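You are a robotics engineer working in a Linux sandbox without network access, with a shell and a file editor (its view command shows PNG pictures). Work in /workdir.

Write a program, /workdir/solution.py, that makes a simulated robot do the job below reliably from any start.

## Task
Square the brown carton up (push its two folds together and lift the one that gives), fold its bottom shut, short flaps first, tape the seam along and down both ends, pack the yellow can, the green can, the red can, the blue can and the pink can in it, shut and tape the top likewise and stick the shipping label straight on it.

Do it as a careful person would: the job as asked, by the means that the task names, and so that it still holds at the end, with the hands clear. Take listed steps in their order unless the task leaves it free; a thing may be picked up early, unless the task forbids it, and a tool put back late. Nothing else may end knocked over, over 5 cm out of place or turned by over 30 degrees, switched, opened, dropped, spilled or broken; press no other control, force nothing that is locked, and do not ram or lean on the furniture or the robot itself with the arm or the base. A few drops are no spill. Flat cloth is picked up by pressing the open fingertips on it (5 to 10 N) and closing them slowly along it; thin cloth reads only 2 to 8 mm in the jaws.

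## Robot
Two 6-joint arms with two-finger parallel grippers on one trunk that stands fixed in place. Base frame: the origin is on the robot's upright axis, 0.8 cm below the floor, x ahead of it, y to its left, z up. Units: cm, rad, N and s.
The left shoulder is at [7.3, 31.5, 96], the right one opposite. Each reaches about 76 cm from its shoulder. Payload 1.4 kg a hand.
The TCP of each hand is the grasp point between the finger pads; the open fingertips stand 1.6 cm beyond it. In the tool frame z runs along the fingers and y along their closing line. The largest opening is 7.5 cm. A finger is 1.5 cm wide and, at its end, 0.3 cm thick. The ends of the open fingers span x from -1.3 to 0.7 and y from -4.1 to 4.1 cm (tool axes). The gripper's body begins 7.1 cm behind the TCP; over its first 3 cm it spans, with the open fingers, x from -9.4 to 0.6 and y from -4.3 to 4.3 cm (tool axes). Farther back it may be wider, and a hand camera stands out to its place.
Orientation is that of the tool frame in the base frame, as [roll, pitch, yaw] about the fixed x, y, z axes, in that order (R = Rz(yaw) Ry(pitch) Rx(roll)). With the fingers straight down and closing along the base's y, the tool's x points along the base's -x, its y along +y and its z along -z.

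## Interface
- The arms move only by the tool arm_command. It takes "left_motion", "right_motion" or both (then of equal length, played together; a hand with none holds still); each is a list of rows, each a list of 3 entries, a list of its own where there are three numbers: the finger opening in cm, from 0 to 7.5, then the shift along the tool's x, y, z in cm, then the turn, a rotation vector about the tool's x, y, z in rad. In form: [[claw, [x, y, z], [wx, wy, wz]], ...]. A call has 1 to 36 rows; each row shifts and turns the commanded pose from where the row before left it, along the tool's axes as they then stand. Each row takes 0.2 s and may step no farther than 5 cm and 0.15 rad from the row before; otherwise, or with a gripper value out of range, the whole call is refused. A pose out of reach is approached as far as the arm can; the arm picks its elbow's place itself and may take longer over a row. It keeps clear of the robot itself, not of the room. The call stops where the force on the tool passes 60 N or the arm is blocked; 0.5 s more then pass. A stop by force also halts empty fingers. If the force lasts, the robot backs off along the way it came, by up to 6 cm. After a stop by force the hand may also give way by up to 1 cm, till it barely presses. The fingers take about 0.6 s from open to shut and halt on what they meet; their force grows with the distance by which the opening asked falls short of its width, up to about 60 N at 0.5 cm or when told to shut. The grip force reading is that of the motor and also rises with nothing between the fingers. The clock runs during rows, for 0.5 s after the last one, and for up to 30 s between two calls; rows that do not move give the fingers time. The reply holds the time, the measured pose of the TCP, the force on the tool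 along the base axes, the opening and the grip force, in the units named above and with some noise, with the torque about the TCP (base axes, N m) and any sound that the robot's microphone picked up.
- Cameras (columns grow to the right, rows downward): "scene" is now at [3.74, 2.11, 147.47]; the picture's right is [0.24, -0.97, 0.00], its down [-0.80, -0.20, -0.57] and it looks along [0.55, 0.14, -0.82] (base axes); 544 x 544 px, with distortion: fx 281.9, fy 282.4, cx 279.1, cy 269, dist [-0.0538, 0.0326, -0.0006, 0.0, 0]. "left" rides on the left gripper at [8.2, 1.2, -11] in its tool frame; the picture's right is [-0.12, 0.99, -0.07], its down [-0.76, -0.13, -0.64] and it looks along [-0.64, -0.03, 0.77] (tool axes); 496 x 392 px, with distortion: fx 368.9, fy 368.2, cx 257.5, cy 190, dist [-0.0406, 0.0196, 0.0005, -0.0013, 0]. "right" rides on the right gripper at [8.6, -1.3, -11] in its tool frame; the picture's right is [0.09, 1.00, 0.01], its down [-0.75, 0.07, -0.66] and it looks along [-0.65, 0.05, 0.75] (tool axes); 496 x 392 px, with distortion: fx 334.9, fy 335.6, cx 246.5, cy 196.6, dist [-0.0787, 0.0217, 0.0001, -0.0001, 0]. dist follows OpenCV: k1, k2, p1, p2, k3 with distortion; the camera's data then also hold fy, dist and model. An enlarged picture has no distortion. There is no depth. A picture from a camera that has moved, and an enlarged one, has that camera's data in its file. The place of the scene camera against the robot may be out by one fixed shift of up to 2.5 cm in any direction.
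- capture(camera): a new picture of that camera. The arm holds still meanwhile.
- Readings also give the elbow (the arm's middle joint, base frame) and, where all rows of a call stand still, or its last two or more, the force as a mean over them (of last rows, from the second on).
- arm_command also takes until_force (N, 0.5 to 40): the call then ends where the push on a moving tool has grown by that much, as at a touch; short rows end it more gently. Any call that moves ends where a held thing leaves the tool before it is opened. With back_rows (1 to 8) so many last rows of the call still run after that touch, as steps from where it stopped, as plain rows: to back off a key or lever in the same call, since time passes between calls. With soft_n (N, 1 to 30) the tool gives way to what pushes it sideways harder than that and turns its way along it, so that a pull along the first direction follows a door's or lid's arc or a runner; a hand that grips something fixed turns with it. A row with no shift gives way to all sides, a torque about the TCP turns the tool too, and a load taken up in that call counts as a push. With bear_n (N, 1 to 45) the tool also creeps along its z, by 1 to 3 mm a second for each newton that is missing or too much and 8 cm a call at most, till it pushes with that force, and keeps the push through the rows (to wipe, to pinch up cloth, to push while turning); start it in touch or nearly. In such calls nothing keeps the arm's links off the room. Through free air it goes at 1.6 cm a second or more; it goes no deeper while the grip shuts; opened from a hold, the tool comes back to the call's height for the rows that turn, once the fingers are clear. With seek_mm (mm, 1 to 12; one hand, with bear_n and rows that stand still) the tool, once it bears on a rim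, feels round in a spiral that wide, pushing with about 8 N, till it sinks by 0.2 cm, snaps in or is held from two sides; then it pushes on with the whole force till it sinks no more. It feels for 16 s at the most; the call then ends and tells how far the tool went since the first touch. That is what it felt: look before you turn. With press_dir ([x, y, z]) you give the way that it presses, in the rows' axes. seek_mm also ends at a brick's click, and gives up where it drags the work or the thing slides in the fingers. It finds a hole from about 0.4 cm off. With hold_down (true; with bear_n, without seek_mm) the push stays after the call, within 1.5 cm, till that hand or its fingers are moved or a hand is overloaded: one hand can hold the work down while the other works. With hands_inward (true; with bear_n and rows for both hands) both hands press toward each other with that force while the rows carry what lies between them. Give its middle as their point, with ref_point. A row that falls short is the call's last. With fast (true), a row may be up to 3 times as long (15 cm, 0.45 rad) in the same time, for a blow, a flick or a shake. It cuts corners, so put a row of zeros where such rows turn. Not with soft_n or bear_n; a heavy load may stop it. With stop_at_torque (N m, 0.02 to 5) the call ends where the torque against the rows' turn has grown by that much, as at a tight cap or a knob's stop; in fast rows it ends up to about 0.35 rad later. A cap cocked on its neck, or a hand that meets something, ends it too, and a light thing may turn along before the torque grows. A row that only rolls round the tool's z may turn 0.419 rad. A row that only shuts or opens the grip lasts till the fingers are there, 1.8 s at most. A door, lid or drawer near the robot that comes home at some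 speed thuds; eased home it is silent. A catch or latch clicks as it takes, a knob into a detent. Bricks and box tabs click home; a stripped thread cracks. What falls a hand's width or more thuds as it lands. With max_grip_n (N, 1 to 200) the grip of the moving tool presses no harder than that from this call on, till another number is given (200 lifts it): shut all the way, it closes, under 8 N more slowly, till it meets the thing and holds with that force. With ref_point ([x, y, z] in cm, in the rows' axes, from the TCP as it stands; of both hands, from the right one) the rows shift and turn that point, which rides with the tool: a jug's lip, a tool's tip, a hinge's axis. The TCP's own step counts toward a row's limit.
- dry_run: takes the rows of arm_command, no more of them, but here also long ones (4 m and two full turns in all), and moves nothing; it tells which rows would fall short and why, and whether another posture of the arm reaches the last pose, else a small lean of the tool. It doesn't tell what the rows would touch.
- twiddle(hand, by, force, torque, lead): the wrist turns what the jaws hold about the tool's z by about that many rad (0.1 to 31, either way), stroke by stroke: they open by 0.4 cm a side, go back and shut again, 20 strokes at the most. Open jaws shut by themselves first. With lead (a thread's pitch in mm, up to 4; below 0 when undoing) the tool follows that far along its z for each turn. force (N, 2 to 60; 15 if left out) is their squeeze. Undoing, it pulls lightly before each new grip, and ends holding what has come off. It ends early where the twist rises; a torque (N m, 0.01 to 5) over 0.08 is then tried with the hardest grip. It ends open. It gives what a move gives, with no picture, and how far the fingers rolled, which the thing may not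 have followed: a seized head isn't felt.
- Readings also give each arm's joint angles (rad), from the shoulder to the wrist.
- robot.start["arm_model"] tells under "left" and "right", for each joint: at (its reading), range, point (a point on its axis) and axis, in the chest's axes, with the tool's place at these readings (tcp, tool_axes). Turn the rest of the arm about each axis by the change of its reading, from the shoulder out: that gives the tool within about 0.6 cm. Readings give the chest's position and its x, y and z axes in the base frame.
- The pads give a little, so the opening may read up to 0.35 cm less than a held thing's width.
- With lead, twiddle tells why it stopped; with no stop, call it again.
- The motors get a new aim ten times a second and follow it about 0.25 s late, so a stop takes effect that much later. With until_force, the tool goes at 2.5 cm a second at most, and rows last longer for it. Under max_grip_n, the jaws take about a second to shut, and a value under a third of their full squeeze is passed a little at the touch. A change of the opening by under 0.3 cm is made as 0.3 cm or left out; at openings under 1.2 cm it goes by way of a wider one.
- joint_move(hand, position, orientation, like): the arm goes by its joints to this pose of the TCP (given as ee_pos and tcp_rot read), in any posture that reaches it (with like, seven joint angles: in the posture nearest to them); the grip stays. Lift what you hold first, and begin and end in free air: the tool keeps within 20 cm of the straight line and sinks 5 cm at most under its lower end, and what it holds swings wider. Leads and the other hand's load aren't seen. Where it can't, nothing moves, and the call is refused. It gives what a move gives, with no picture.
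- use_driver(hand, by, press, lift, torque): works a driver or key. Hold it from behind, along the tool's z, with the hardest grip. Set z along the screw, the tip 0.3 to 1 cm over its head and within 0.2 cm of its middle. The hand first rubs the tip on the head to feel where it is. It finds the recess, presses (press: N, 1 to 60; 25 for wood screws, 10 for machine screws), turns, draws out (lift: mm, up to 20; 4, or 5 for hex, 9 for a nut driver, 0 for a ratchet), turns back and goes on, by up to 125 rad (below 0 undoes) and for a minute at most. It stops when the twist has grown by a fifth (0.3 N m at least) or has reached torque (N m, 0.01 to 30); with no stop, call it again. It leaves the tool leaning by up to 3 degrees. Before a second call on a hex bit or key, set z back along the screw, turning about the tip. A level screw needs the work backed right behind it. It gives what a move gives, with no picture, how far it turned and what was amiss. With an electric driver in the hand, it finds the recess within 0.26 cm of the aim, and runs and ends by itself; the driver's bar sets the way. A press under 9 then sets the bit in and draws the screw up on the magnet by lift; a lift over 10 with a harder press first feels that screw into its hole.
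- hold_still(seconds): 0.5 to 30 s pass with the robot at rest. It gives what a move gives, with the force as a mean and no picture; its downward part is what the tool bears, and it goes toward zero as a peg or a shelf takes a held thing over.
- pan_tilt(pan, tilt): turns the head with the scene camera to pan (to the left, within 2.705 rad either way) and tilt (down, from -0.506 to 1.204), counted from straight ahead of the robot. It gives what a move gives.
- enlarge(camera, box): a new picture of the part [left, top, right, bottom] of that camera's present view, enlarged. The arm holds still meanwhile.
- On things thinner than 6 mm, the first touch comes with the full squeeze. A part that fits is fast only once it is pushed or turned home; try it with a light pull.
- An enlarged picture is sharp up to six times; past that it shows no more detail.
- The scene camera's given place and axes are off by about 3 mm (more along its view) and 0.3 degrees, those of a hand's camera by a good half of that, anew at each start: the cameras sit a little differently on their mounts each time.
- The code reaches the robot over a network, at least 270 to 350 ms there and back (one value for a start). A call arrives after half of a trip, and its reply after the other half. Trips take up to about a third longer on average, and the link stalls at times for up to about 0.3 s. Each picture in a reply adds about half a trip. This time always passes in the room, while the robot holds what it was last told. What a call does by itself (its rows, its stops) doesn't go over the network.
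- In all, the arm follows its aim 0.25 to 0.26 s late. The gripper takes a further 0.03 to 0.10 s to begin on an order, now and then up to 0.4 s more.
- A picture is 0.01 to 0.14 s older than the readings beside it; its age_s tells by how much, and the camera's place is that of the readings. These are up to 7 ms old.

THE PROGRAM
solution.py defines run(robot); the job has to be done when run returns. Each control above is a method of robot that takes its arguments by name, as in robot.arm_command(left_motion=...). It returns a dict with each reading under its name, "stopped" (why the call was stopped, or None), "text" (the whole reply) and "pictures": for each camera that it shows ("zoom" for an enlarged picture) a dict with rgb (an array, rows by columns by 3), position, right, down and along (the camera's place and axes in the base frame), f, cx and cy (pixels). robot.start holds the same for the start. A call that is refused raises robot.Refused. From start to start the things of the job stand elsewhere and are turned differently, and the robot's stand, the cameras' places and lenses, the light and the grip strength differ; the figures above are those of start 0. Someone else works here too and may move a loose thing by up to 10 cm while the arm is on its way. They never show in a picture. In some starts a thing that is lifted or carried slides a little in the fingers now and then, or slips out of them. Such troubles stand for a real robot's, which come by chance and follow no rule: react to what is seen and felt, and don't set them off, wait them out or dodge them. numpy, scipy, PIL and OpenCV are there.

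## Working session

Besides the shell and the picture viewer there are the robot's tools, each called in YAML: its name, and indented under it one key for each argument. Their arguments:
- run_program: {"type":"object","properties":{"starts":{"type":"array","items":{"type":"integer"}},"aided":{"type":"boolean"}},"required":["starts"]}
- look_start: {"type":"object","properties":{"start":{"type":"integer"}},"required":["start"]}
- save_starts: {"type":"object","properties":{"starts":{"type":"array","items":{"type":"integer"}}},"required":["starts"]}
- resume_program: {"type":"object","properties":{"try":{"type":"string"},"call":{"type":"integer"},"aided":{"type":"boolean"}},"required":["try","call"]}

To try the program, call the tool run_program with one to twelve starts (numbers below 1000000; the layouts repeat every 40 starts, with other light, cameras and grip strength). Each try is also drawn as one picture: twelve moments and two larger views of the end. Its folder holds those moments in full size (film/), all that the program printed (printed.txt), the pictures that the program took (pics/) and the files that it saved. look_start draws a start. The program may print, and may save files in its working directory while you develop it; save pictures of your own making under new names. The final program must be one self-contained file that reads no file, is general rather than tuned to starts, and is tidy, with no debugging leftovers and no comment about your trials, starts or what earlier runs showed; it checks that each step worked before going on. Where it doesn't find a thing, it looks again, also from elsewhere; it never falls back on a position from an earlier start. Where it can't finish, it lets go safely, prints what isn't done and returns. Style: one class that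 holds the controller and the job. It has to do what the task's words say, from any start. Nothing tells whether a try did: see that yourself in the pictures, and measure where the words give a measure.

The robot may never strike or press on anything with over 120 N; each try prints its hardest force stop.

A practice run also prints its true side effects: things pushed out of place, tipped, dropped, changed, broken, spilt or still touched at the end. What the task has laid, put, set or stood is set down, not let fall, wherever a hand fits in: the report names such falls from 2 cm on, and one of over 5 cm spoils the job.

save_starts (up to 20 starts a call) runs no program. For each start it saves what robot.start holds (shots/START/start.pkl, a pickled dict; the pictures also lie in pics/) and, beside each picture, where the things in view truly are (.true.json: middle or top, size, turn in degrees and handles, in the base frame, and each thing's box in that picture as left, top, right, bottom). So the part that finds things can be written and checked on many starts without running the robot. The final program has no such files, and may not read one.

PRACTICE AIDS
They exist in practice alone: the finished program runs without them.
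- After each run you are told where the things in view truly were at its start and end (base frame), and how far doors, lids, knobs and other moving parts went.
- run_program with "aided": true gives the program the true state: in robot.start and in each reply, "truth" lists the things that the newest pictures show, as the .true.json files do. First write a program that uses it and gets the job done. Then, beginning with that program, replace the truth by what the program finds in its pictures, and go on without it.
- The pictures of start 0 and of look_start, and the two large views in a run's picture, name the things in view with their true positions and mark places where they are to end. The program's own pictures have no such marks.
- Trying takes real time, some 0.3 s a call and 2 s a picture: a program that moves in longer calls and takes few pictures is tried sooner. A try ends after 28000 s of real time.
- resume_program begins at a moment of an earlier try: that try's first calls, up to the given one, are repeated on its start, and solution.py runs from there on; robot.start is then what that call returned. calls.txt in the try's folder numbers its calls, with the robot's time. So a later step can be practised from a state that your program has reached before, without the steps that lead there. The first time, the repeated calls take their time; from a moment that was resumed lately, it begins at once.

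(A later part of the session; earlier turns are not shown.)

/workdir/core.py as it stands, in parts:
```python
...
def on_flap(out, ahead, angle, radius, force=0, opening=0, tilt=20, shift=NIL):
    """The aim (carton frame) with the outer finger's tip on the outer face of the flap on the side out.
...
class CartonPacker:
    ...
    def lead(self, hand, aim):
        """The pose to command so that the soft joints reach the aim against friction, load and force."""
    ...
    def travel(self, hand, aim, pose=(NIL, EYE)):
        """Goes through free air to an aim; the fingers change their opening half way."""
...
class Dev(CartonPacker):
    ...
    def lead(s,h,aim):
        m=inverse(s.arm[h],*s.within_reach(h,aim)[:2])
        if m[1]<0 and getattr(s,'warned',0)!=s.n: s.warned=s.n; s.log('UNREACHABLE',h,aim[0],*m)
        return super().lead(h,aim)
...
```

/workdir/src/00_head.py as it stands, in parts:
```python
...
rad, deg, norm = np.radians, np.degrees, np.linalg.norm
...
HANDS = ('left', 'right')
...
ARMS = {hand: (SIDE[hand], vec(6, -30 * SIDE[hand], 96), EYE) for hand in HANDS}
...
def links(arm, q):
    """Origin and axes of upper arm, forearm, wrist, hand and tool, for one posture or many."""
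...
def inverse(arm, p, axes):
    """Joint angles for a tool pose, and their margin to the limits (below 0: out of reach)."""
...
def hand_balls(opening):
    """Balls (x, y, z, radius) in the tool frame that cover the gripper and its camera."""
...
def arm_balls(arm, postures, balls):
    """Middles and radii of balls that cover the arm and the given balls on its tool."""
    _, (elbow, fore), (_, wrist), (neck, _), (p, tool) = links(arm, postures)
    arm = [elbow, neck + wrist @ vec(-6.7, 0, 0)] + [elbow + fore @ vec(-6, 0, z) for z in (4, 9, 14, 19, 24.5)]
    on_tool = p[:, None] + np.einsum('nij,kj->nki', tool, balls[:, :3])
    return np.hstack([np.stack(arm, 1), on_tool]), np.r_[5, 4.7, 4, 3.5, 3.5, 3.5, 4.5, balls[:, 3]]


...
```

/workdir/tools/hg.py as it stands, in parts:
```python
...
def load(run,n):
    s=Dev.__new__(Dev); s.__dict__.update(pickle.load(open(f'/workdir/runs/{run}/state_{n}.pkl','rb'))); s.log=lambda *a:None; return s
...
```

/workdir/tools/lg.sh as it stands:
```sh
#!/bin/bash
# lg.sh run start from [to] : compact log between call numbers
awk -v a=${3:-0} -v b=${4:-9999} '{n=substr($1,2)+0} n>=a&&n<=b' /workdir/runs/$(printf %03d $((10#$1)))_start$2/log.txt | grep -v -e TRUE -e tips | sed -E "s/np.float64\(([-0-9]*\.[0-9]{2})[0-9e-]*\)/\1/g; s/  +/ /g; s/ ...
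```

```bash
cd /workdir && sed -n 77,88p src/00_head.py; head -c 900 tools/selfit.py; cat > /tmp/a.py <<'EOF'
import sys; sys.path.insert(0,"/workdir/tools"); from hg import *; from o import *
s=load('101_start216',458)
near=lambda a,r:on_flap(-X, 0.45 * Y, a, r, 0, 4, 25)
far=lambda a,r:on_flap(X, -0.3 * Y, a, r, 0, 4, np.clip(a / 5, 0, 12) - r)
def play(paths):
    (h,p),=paths.items(); o=[]
    for i,a in enumerate(p):
        s.commanded[h]=s.lead(h,a)
        if h=='right' and i>9:
            q={k:inverse(ARMS[k],*s.commanded[k])[0] for k in HANDS}
            L=links(ARMS['left'],q['left']); P,r=arm_balls(ARMS['right'],q['right'][None],hand_balls(4))
            U=np.linspace(L[0][0],L[1][0],27); g=norm(U[:,None]-P[0],axis=-1)-r; k,j=np.unravel_index(g.argmin(),g.shape)
            print(i+1,k,N[j],round(g.min(),1),'cam in upper',((P[0][9]-L[0][0])@L[0][1]).round(1),'in fore',((P[0][9]-L[1][0])@L[1][1]).round(1))
s.play=play
s.travel('left',far(-12,9.5),s.carton); s.travel('right',near(-12,9.5),s.carton)
EOF
python3 /tmp/a.py | sed "s/np.float64//g; s/array//g; s/['()]//g"
```

```text
def links(arm, q):
    """Origin and axes of upper arm, forearm, wrist, hand and tool, for one posture or many."""
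    s, shoulder, mount = arm
    base = mount @ turn(2, s * q[..., 0])
    upper = base @ turn(1, q[..., 1])
    fore = upper @ turn(1, q[..., 2])
    wrist = fore @ turn(1, q[..., 3])
    tool = wrist @ turn(0, s * (q[..., 4] - np.pi / 2)) @ turn(2, s * q[..., 5])
    steps = [base @ vec(2, 0, 0), upper @ vec(0, 0, 26.4), fore @ vec(-6, 0, 24.5), wrist @ vec(0, 0, 7.4),
             tool @ WRIST_TO_TCP]
    return list(zip(shoulder + np.cumsum(steps, axis=0), (upper, fore, wrist, tool, tool)))

import sys; sys.path.insert(0,"/workdir/tools"); from selfc import *
from scipy.optimize import least_squares
# balls: (link, x,y,z,r, finger sign)
def frames(h,a):
    L=links(ARMS[h],inverse(ARMS[h],*a[:2])[0]); return [(L[1][0],L[1][1]),(L[3][0],L[2][1]),L[4]]
init=[(0,-6,0,z,2.8,0) for z in (9,14,19,22)]+[(0,-6,y,24.5,3.5,0) for y in (-2,2)]+[(1,-6.7,y,z,3,0) for y in (-1.5,1.5) for z in (-3,1)]+[(1,-4,0,0,3,0)]
init+=[(2,-4.4,0,-13,3,0),(2,-4.4,0,-17,3.5,0),(2,8.6,0,-11.7,1.5,0),(2,-1.7,2,-9,2,0),(2,-1.7,-2,-9,2,0),(2,-7,2,-9,2,0),(2,-7,-2,-9,2,0)]
for sg in (1,-1): init+=[(2,-.3,0,.8,.4,sg),(2,-1,0,-1.5,.6,sg),(2,-1.8,.4*sg,-4.3,1.4,sg),(2,-5,.6*sg,-6,1.5,sg)]
init=np.array(init,float); K=init[:,0].astype(int)
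def pack(S):
    O=[]
    for k,h in enumerate(HANDS):
        Fr=[frames(h,s[k]) for s in S]; O.append((np.array([[f[0] for f in x] for x in Fr])[:,K],np.array([[f[1] for f 11 26 b2 10.5 cam in upper [ 14.6 -23.7  32.7] in fore [  8.1 -23.7  13.7]
12 26 b2 10.3 cam in upper [ 14.4 -22.8  33.9] in fore [  7.3 -22.8  14.5]
13 26 b2 10.2 cam in upper [ 14.1 -21.7  34.9] in fore [  6.4 -21.7  15.1]
14 26 b2 9.8 cam in upper [ 13.6 -20.5  35.9] in fore [  5.5 -20.5  15.7]
15 26 b2 9.5 cam in upper [ 15.3 -22.1  33.7] in fore [  8.2 -22.1  14.8]
16 26 b2 10.1 cam in upper [ 15.8 -23.4  32.4] in fore [  9.3 -23.4  14.1]
17 26 wristm 10.1 cam in upper [ 16.2 -24.6  31.3] in fore [ 10.2 -24.6  13.4]
```

```bash
cd /workdir && sed -i 's/^            print(i+1,k.*/            g=G((*s.commanded["left"],4),(*s.commanded["right"],4)); print(i+1,q["right"],[(N[a]+"-"+N[b],round(g[a,b],1)) for a,b in zip(*np.unravel_index(np.argsort(g,None)[:3],g.shape))],len(rows))/; s/s.commanded\[h\]=s.lead(h,a)/rows=(rows if i else [])+s.rows_for({h:a})/' /tmp/a.py; python3 /tmp/a.py | sed "s/np.float64//g; s/array//g; s/['()]//g"; python3 - <<'EOF'
import pickle
S=pickle.load(open('/workdir/runs/101_start216/sights.pkl','rb')); print(type(S),len(S), list(S)[:3] if isinstance(S,dict) else type(S[0]))
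EOF
ls runs/101_start216/state_4[5-9]*; W=200 tools/lg.sh 101 216 461 530 | grep -v "spill\|see carton\|SEARCH" | cut -c1-170
```

```text
11 [ 1.04  0.03  1.82  0.41  1.72 -0.54] [elbow-b2, 5.5, f9-b2, 6.1, elbow-f3, 6.5] 11
12 [ 1.06  0.03  1.81  0.4   1.69 -0.65] [elbow-b2, 5.3, f9-b2, 5.7, f4-b2, 5.8] 12
13 [ 1.07  0.03  1.8   0.4   1.65 -0.76] [f4-b2, 5.2, elbow-b2, 5.2, elbow-b2, 5.3] 13
14 [ 1.08  0.03  1.78  0.4   1.61 -0.87] [f4-b2, 4.7, elbow-b2, 4.8, elbow-f3, 4.9] 14
15 [ 1.08  0.08  1.81  0.47  1.65 -0.78] [elbow-b2, 4.5, f4-wristm, 5.3, elbow-b2, 5.5] 16
16 [ 1.08  0.1   1.82  0.51  1.67 -0.72] [f4-wristm, 4.9, elbow-b2, 5.1, f9-wristm, 5.6] 17
17 [ 1.09  0.12  1.83  0.56  1.69 -0.65] [f4-wristm, 4.8, elbow-wristm, 5.1, f9-wristm, 5.5] 18
<class 'tuple'> 2 <class 'list'>
runs/101_start216/state_458.pkl
runs/101_start216/state_476.pkl
runs/101_start216/state_486.pkl
[461] TROUBLE a move failed: out of reach
[464] TEXT right hand out of reach, approached as far as the arm can: row 2 (row 2: the arm would meet the other arm; short by 1.0 cm and 0.0 rad)
[468] LEANT 12.29
[476] CP shut_top t 968.6
[486] CP splayed t 993.8
[488] TEXT right hand out of reach, approached as far as the arm can: row 14 (row 14: the arm would meet the other arm; short by 0.5 cm and 0.052 rad)
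[489] TROUBLE a move failed: out of reach
[492] TEXT right hand out of reach, approached as far as the arm can: row 1 (row 1: the arm would meet the other arm; short by 0.7 cm and 0.0 rad)
[496] LEANT 13.64
[504] CP shut_top t 1023.0
[514] CP splayed t 1048.2
[516] TEXT right hand out of reach, approached as far as the arm can: row 14 (row 14: the arm would meet the other arm; short by 0.6 cm and 0.052 rad)
[517] TROUBLE a move failed: out of reach
[517] FAILED | a move failed: out of reach
[520] TEXT right hand out of reach, approached as far as the arm can: row 2 (row 2: the arm would meet the other arm; short by 1.2 cm and 0.0 rad)
[524] LEANT 13.77
[527] CP end t 1077.5
```

```bash
cd /workdir; wc -l src/*; cat src/40_cans.py
```

```text
   193 src/00_head.py
   248 src/10_motion.py
   173 src/20_calib.py
   228 src/30_eyes.py
   144 src/40_cans.py
   179 src/50_square.py
   253 src/55_fold.py
   164 src/60_tape.py
    88 src/70_label.py
   120 src/90_run.py
    33 src/constants.py
    57 src/dev.py
    78 src/helpers.py
     4 src/init.py
    97 src/shapes.py
  2059 total

    # ------------------------------------------------------------------ cans

    def note_can(self, colour, top):
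        half = vec(self.can_radius, self.can_radius, (top[2] - self.table) / 2)
        self.cans[colour], self.obstacles[colour] = top, (top - half[2] * Z, EYE, half)

    @staticmethod
    def at_can(top, heading, tilt, opening=7.5):
        """The aim with the finger pads just below the shoulder of an upright can."""
        axes = downward(heading, tilt)
        return top - (2.1 + tilt / 50) * Z - axes[:, 2], axes, opening, NIL

    @staticmethod
    def before_can(aim):
        """The aim from which the hand's camera sees the can that it is about to grip."""
        return changed(aim, aim[1] @ vec(3, 0, -6) + 1.5 * Z)

    def can_grasp(self, hand, colour, top, tilts, lift=12):
        """The best tilt and aim for a can with its top at a point, or None."""
        choice = []
        for tilt in tilts:
            for heading in rad(np.arange(0, 360, 10)):
                aim = self.at_can(top, heading, tilt)
                margin = self.margin(hand, aim, changed(aim, lift * Z))
                if margin > 0.1:
                    gap = min(self.gaps(self.balls_at(hand, aim, self.before_can(aim)), colour).values())
                    choice += [(min(gap, 1.5) + 3 * min(margin, 0.5) - abs(tilt - 15) / 40, tilt, aim)] * int(gap > -0.3)
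        return max(choice, key=lambda entry: entry[0])[1:] if choice else None

    def see_can_from(self, hand, colour):
        """Gives how far the can is from where it was thought to be. A level view tells little of its distance."""
        top, ahead = self.cans[colour], self.aim[hand][1][:, 2] * LEVEL
        self.see_can(colour, hand)
        shift = self.cans[colour] - top
        if norm(shift) > 4:
            self.see_can(colour, 'scene')
        else:
            self.note_can(colour, top + shift - ahead * (shift @ ahead))
        return self.cans[colour] - top

    def take_can(self, hand, colour, tilt):
        """Grips a can and gives the aim in which it was gripped."""
        for _ in range(4):
            top = self.cans[colour]
            grasp = self.can_grasp(hand, colour, top, [tilt]) or self.can_grasp(hand, colour, top, [tilt], 0)
            if grasp is None:
                raise RuntimeError(f'the {colour} can is out of reach')
            self.travel(hand, self.before_can(grasp[1]))
            shift = self.see_can_from(hand, colour)
            if norm(shift) < 1.5 and norm(self.tip(hand) - top) < 10:
                aim, top = changed(grasp[1], shift), top + shift
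                self.move(**{hand: [changed(aim, 4.5 * Z), aim]})
                self.grip(0, hand)
                self.show('gripped', [hand])  #DEV
                if abs(self.opening(hand) - 2 * self.can_radius) < 0.8:
                    axis = (np.linspace(top, vec(*top[:2], self.table), 5) - aim[0]) @ aim[1]
                    self.held[hand] = {'name': f'{colour} can', 'from': aim, 'top': axis[0], 'middle': axis[2],
                                       'tip': axis[4], 'balls': np.c_[axis[1:4], [self.can_radius + 0.4] * 3],
                                       'weight': 2}
                    del self.obstacles[colour]
                    return aim
                self.grip(7.5, hand)
                self.nudge(hand, 7 * Z)
        raise RuntimeError(f'the {colour} can could not be gripped')

    def set_can_down(self, hand, colour, aim, opening):
        self.move(step=0.8, **{hand: [changed(aim, 1.2 * Z, 0), changed(aim, -0.1 * Z, 0, -2 * Z)]})
        self.note_can(colour, aim[0] + aim[1] @ self.held[hand]['top'])
        self.held[hand] = None
        self.move(dwell=3, **{hand: changed(aim, opening=opening)})

    def shift_can(self, colour, zone=None):
        """Stands a can on a free spot outside a zone of balls, if possible where it can be gripped for packing.

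        A can that only the right hand reaches is just brought within reach of the left one.
        """
        def tilts_at(hand, place, tilts=(0, 15, 30, 45, 55, 63)):
            return [tilt for tilt in tilts if self.can_grasp(hand, colour, place, [tilt], 3)]

        top = self.cans[colour]
        spots = np.array([(x, y, top[2]) for x in range(22, 68, 2) for y in range(-16, 70, 2)
                          if (y > 20 or x > 60) and self.inside_table((x, y)) > 6])
        boxes = [box for name, box in self.obstacles.items() if name not in (colour, 'table')]
        ways = np.linspace(top, spots, 25) * LEVEL + (self.table + 2.5) * Z
        room = np.min([box_gap(ways, box) for box in boxes], axis=0) - self.can_radius
        free, allowed = room.min(0) > np.minimum(room[0], 1) - 0.1, room[-1] > 2
        for depth in (0, 4, 8) if zone else ():
            allowed &= (norm(spots[:, None] - depth * Z - zone[0], axis=-1) - zone[1]).min(1) > self.can_radius + 2.5
        cost = norm(spots - top, axis=1) + 25 * ~free + 10 * np.maximum(4.5 - room[-1], 0)
        distance = norm((spots - ARMS['left'][1]) * LEVEL, axis=1)
        for hand, reach, next_tilts in (('left', 44, SLOTS[colour][3:4]), ('left', 60, (15, 45, 55)), ('right', 62, (45, 55))):
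            tilts = tilts_at(hand, top)
            for i in np.argsort(cost + 2 * np.maximum(distance - reach, 0)) if tilts else ():
                if allowed[i] and norm(spots[i] - top) > 3 and tilts_at('left', spots[i], next_tilts):
                    grasp = self.can_grasp(hand, colour, top, tilts_at(hand, spots[i], tilts), 3)
                    if grasp:
                        return self.carry_can(hand, colour, grasp[0], spots[i], free[i])
        raise RuntimeError(f'there is no free spot for the {colour} can')

    def carry_can(self, hand, colour, tilt, spot, way_free):
        """Takes a can to a spot, just above the table where the way is free."""
        top = self.cans[colour]
        start, end = self.take_can(hand, colour, tilt), self.can_grasp(hand, colour, spot, [tilt], 3)[1]
        postures = np.linspace(*(inverse(self.arm[hand], *aim[:2])[0] for aim in (start, end)), 9)
        way = [(start[0] + (end[0] - start[0]) * k / 8 + 1.8 * Z, downward(yaw_of(forward(self.arm[hand], q)), tilt), 0, NIL)
               for k, q in enumerate(postures)]
        if way_free and norm(self.cans[colour] - top) < 1 and self.margin(hand, *way) > 0.05 \
                and min(self.gaps(self.balls_at(hand, start, *way)).values()) > -0.3:
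            self.move(step=2.5, **{hand: way})
        else:
            self.nudge(hand, 11 * Z)
            self.travel(hand, changed(end, 11 * Z, 0))
        self.set_can_down(hand, colour, end, 7.5)
        self.nudge(hand, 7 * Z)
        if hand == 'right':
            self.park(hand)

    def pack_can(self, colour):
        def over_slot(rise, opening=0):
            """High up, the arm does not reach with its fingers straight down, so that the can goes in aslant."""
            high = np.interp(rise, (10, 20), (0, 1))
            top = vec(x, y, 2 * BOARD - HEIGHT + self.can_radius * np.sin(rad(lean))) + turn(0, -rad(lean)) @ Z * height
            slant = turn(1, -high * rad(max(20 - tilt, 0))) @ turn(0, -rad(lean))
            return placed((top * vec(1 - high / 2, 1 - high, 1) + rise * Z, slant),
                          self.at_can(NIL, rad(heading), tilt, opening))

        x, y, heading, tilt, lean = SLOTS[colour]
        for _ in range(2):
            if self.can_grasp('left', colour, self.cans[colour], [tilt]) is None:
                self.shift_can(colour)
        self.take_can('left', colour, tilt)
        height, loose = self.cans[colour][2] - self.table, self.opening('left') + 0.9
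        self.nudge('left', 11 * Z, 2.5)
        self.approach(left=lambda: over_slot(20.5))
        self.picture('left')  #DEV
        self.move(self.carton, left=[over_slot(rise) for rise in (20, 10)], step=2)
        self.move(self.carton, left=over_slot(2), step=1)
        self.snap('in', self.carton[0]); self.show('in', ['left'])  #DEV
        self.set_can_down('left', colour, placed(self.carton, over_slot(0)), loose)
        del self.obstacles[colour]
        self.show('set', ['left'])  #DEV
        self.move(self.carton, left=[over_slot(rise, loose) for rise in (1, 2, 3, 10, 15)], step=2)
        self.packed.append(colour)
```

```bash
cd /workdir; cat src/10_motion.py
```

```text
    # ------------------------------------------------------------------ readings

    def call(self, name, **arguments):
        reply = getattr(self.robot, name)(**arguments)
        self.reading.update(reply)
        self.sounds += ''.join(sound + ' ' for sound in re.findall(r'\b(rip|snap)\b', reply['text']))
        return reply

    def opening(self, hand):
        return self.reading[hand + '_opening']

    def read_pose(self, hand):
        return (vec(*self.reading[hand + '_ee_pos']),
                Rotation.from_euler('xyz', self.reading[hand + '_tcp_rot']).as_matrix())

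    def joint_error(self, hand, q):
        """What the joints' readings lack: zero errors, sag and play."""
        neck, axes = links(ARMS[hand], q)[3]
        lever = jacobian(ARMS[hand], q, neck + axes @ vec(1, 0, 6))[2]
        return self.joint_offset[hand] - JOINT_SAG * lever - JOINT_PLAY * self.last_way[hand]

    def joints(self, hand):
        q = inverse(ARMS[hand], *self.read_pose(hand))[0]
        return q + self.joint_error(hand, q)

    def pose(self, hand):
        return forward(self.arm[hand], self.joints(hand))

    def tip(self, hand, pose=None):
        """The point that works: between the fingertips, or on the thing held."""
        p, axes = (pose or self.pose(hand))[:2]
        return p + axes @ (self.held[hand]['tip'] if self.held[hand] else FINGERTIP)

    def lag(self, hand):
        """Where the working point is, seen from where it is meant to be."""
        return self.tip(hand) - self.tip(hand, self.aim[hand])

    def push(self, hand):
        """The force that the working point exerts, from the give of the soft joints."""
        q, trust = self.joints(hand), 1 / vec(0.4, 1.2, 0.8, 0.1, 0.1, 0.1)
        torque = JOINT_STIFFNESS * (self.posture[hand] - q)
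        lever = jacobian(self.arm[hand], q, self.tip(hand)) * trust
        return self.aim[hand][3] + np.linalg.lstsq(lever.T, torque * trust, rcond=None)[0]

    # ------------------------------------------------------------------ motion

    def take_over(self, hand, opening, reset=False):
        """Goes on from where the hand is. The robot does so after a stop; else it has to be reset."""
        self.commanded[hand] = self.read_pose(hand)
        if reset:
            with suppress(self.robot.Refused):
                self.call('joint_move', hand=hand, position=self.reading[hand + '_ee_pos'],
                          orientation=self.reading[hand + '_tcp_rot'])
        self.posture[hand] = self.joints(hand)
        self.aim[hand] = (*self.pose(hand), float(np.clip(opening, 0, 7.5)), NIL)

    def within_reach(self, hand, aim):
        """The aim, leant a little about its working point if the arm would hardly reach it otherwise."""
        def leant(spin):
            return tip + rotation(spin) @ (aim[0] - tip), rotation(spin) @ aim[1], *aim[2:]

        tip, lean = self.tip(hand, aim), NIL
        for _ in range(6):
            margin = self.margin(hand, leant(lean))
            if margin > 0.09:
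                break
            slope = vec(*[self.margin(hand, leant(lean + 0.01 * axis)) - margin for axis in EYE]) / 0.01
            lean = lean + slope * (0.1 - margin) / (slope @ slope + 1e-6)
            lean = lean / max(norm(lean) / 0.4, 1)
        self.leant = max(getattr(self, 'leant', 0), deg(norm(lean)))  #DEV
        return leant(lean)

    def lead(self, hand, aim):
        """The pose to command so that the soft joints reach the aim against friction, load and force."""
        p, axes, _, force = self.within_reach(hand, aim)
        q = np.clip(inverse(self.arm[hand], p, axes)[0], JOINT_LOW, JOINT_HIGH)
        friction = vec(4.5, 0.39 * norm((p - axes @ WRIST_TO_TCP - ARMS[hand][1])[:2]), 10, 8, 7, 7) / 1000
        self.last_way[hand] = np.clip(self.last_way[hand] + 2 * (q - self.posture[hand]) / friction, -1, 1)
        self.posture[hand], self.aim[hand] = q, aim
        torque = force @ jacobian(self.arm[hand], q, self.tip(hand, aim))
        if self.held[hand]:
            torque += self.held[hand]['weight'] * jacobian(self.arm[hand], q, p + axes @ self.held[hand]['middle'])[2]
        q = q - self.joint_error(hand, q) + friction * self.last_way[hand] + torque / JOINT_STIFFNESS
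        q[2] = max(q[2], 0.3)
        return forward(ARMS[hand], np.clip(q, JOINT_LOW + 0.02, JOINT_HIGH - 0.02))

    def rows_for(self, aims):
        """Rows of arm_command that take the hands on to their next aims."""
        steps = {}
        for hand, aim in aims.items():
            p, axes = self.commanded[hand]
            self.commanded[hand] = new = self.lead(hand, aim)
            steps[hand] = (float(aim[2]), (new[0] - p) @ axes, rotvec_of(axes.T @ new[1]))
        n = 1 + int(max(max(norm(shift) / 4.9, norm(spin) / 0.148) for _, shift, spin in steps.values()))
        return [{hand: [opening, (shift @ rotation(spin * i / n) / n).tolist(), (spin / n).tolist()]
                 for hand, (opening, shift, spin) in steps.items()} for i in range(n)]

    def play(self, paths):
        """Runs lists of closely spaced aims, one list a hand."""
        aims = [dict(zip(paths, step)) for step in zip(*paths.values())]
        rows, done = [], 0
        while rows or done < len(aims):
            while done < len(aims) and len(rows) < 36:
                rows += [(done, row) for row in self.rows_for(aims[done])]
                done += 1
            batch, rows = rows[:36], rows[36:]
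            reply = self.call('arm_command', **{h + '_motion': [row[h] for _, row in batch] for h in paths})
            trouble = reply['stopped'] or ('out of reach' if 'out of reach' in reply['text'] else None)
            if trouble:
                loss = re.search(r'row (\d+) \((\w+) hand\): the held thing left', trouble)
                for hand in paths:
                    self.take_over(hand, batch[0][1][hand][0], not loss)
                if not loss:
                    raise RuntimeError(f'a move failed: {trouble}')
                if self.held[loss[2]]:
                    name, self.held[loss[2]] = self.held[loss[2]]['name'], None
                    raise RuntimeError(f'the {name} slipped out of the hand')
                rows, done = [], min(batch[min(int(loss[1]), len(batch)) - 1][0] + 1, len(aims) - 1)

    def move(self, pose=(NIL, EYE), step=1.5, spin=0.1, dwell=0, **ways):
        """Straight moves of left and right through an aim or a list of them, given in the frame of a pose.

        Step and spin are the most for a row; dwell is a number of rows at rest after the move.
        """
        ways = {hand: [self.aim[hand]] + [placed(pose, aim) for aim in (way if isinstance(way, list) else [way])]
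                for hand, way in ways.items()}
        paths = {hand: [] for hand in ways}
        for k in range(1, max(map(len, ways.values()))):
            legs = {hand: (way[min(k, len(way)) - 1], way[min(k, len(way) - 1)]) for hand, way in ways.items()}
            n = 1 + int(max(max(norm(b[0] - a[0]) / step, norm(rotvec_of(a[1].T @ b[1])) / spin,
                                norm(b[3] - a[3]) / 3) for a, b in legs.values()) - 1e-6)
            for hand, (a, b) in legs.items():
                paths[hand] += [(*between(a, b, t), b[2], a[3] + (b[3] - a[3]) * t) for t in np.arange(1, n + 1) / n]
        self.play({hand: path + path[-1:] * dwell for hand, path in paths.items()})

    def move_both(self, pose, aim_of, waypoints, **options):
        """Both hands through aim_of(hand, *waypoint)."""
        self.move(pose, **{hand: [aim_of(hand, *w) for w in waypoints] for hand in HANDS}, **options)

    def expect(self, trouble, *hands, within=2.2):
        """Fails if something has kept a hand from its aim."""
        self.log('expect', trouble, *[self.lag(hand).round(1) for hand in hands])  #DEV
        if any(norm(self.lag(hand)) > within for hand in hands):
            self.snap('trouble', self.carton[0])  #DEV
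            raise RuntimeError(trouble)

    def catch_up(self):
        """Leads both hands on along the table by as much as they trail, till they are where they were meant to be."""
        goals = {hand: self.tip(hand, self.aim[hand]) for hand in HANDS}
        for _ in range(3):
            short = {hand: (goals[hand] - self.tip(hand)) * LEVEL for hand in HANDS}
            self.log('short', *[v.round(1) for v in short.values()])  #DEV
            if max(map(norm, short.values())) < 0.8:
                break
            self.move(step=0.7, **{hand: changed(aim, short[hand], force=aim[3]) for hand, aim in self.aim.items()})

    def nudge(self, hand, shift, step=1.5):
        self.move(step=step, **{hand: changed(self.aim[hand], shift)})

    def grip(self, opening, *hands):
        self.move(dwell=2, **{hand: changed(self.aim[hand], opening=opening) for hand in hands})

    def margin(self, hand, *aims):
        """How far the joints stay from their limits in all of the aims."""
        return min(inverse(self.arm[hand], *aim[:2])[1] for aim in aims)

    def balls_at(self, hand, *aims):
        """Middles and radii of balls that cover the arm in all of the aims."""
        postures = np.array([inverse(self.arm[hand], *aim[:2])[0] for aim in aims])
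        points, radii = arm_balls(self.arm[hand], postures, hand_balls(aims[0][2]))
        return points.reshape(-1, 3), np.tile(radii, len(aims))

    def gaps(self, balls, *ignored):
        """The gap between some balls and each obstacle."""
        return {name: (box_gap(balls[0], box) - balls[1]).min()
                for name, box in [*self.obstacles.items(), *enumerate(TRUNK)] if name not in ignored}

    def clearance(self, hand, postures, opening):
        """Least gap from the arm and its load to the other arm, the trunk and the obstacles.

        The wrist also has to stay ahead of the shoulder, or the arm would swing round.
        """
        def balls(h, w):
            return np.vstack([hand_balls(w)] + ([self.held[h]['balls']] if self.held[h] else []))

        other, postures = OTHER[hand], np.atleast_2d(postures)
        (shoulder, upper), _, _, (neck, _), _ = links(self.arm[hand], postures)
        points, radii = arm_balls(self.arm[hand], postures, balls(hand, opening))
        others, their_radii = arm_balls(self.arm[other], self.posture[other][None], balls(other, self.aim[other][2]))
        gap = (norm(points[:, :, None] - others[0], axis=-1) - their_radii).min(-1) - 1
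        for box in TRUNK + list(self.obstacles.values()):
            gap = np.minimum(gap, box_gap(points, box))
        return np.minimum((gap - radii).min(1), np.cross(neck - shoulder, upper[:, :, 1])[:, 2] - 6)

    def route(self, hand, start, goal, opening):
        """Postures that lead from start to goal round the obstacles."""
        def distance(a, b):
            return norm((a - b) * JOINT_LEVER, axis=-1)

        def free(a, b):
            q = np.linspace(a, b, int(distance(a, b) / 2) + 2)
            needed = np.minimum(ends[0] + 0.15 * distance(q, start), ends[1] + 0.15 * distance(q, goal)) - 0.2
            return (self.clearance(hand, q, opening) > np.minimum(2.5, needed)).all()

        ends = self.clearance(hand, [start, goal], opening)
        if free(start, goal):
            return [start, goal]
        random = np.random.default_rng(0)
        trees, found = ([[start]], [[goal]]), []
        for i in range(2000):
            q = start + (goal - start) * random.uniform(-0.1, 1.1)
            q = q + random.normal(size=6) * random.uniform(2, 12 + i / 40) / JOINT_LEVER
            q = np.clip(q, JOINT_LOW + vec(0.1, 0.1, 0.5, 0.1, 0.1, 0.1), JOINT_HIGH - 0.1)
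            if self.clearance(hand, q, opening)[0] < 2.5:
                continue
            grown = []
            for tree in trees:
                for path in tree[:1] + sorted(tree[1:], key=lambda branch: distance(branch[-1], q))[:1]:
                    if free(path[-1], q):
                        tree.append(path + [q])
                        grown.append(tree[-1])
                        break
            if len(grown) == 2:
                found.append(np.array(grown[0] + grown[1][-2::-1]))
            if found and i > 80:
                return min(found, key=lambda way: distance(way[1:], way[:-1]).sum())
        raise RuntimeError(f'the {hand} arm finds no free way')

    def travel(self, hand, aim, pose=(NIL, EYE)):
        """Goes through free air to an aim; the fingers change their opening half way."""
        goal, margin = inverse(self.arm[hand], *self.within_reach(hand, placed(pose, aim))[:2])
        if margin < 0:
            raise RuntimeError(f'the {hand} arm does not reach')
        before = self.aim[hand][2]
        way = self.route(hand, self.posture[hand], goal, max(aim[2], before))
        poses = []
        for a, b in zip(way, way[1:]):
            p, axes = forward(self.arm[hand], np.linspace(a, b, 21))
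            spins = rotvec_of(axes[:-1].transpose(0, 2, 1) @ axes[1:])
            n = 1 + int(20 * max(norm(np.diff(p, axis=0), axis=1).max() / 4.3, norm(spins, axis=1).max() / 0.13))
            poses += zip(*forward(self.arm[hand], np.linspace(a, b, n + 1)[1:]))
        self.play({hand: [(*pose, before if i < len(poses) // 2 else aim[2], NIL) for i, pose in enumerate(poses)]})

    def park(self, *hands):
        for hand in hands:
            if norm(self.posture[hand] - PARKED) > 0.1:
                self.travel(hand, (*forward(self.arm[hand], PARKED), 0 if self.held[hand] else 7.5, NIL))
```

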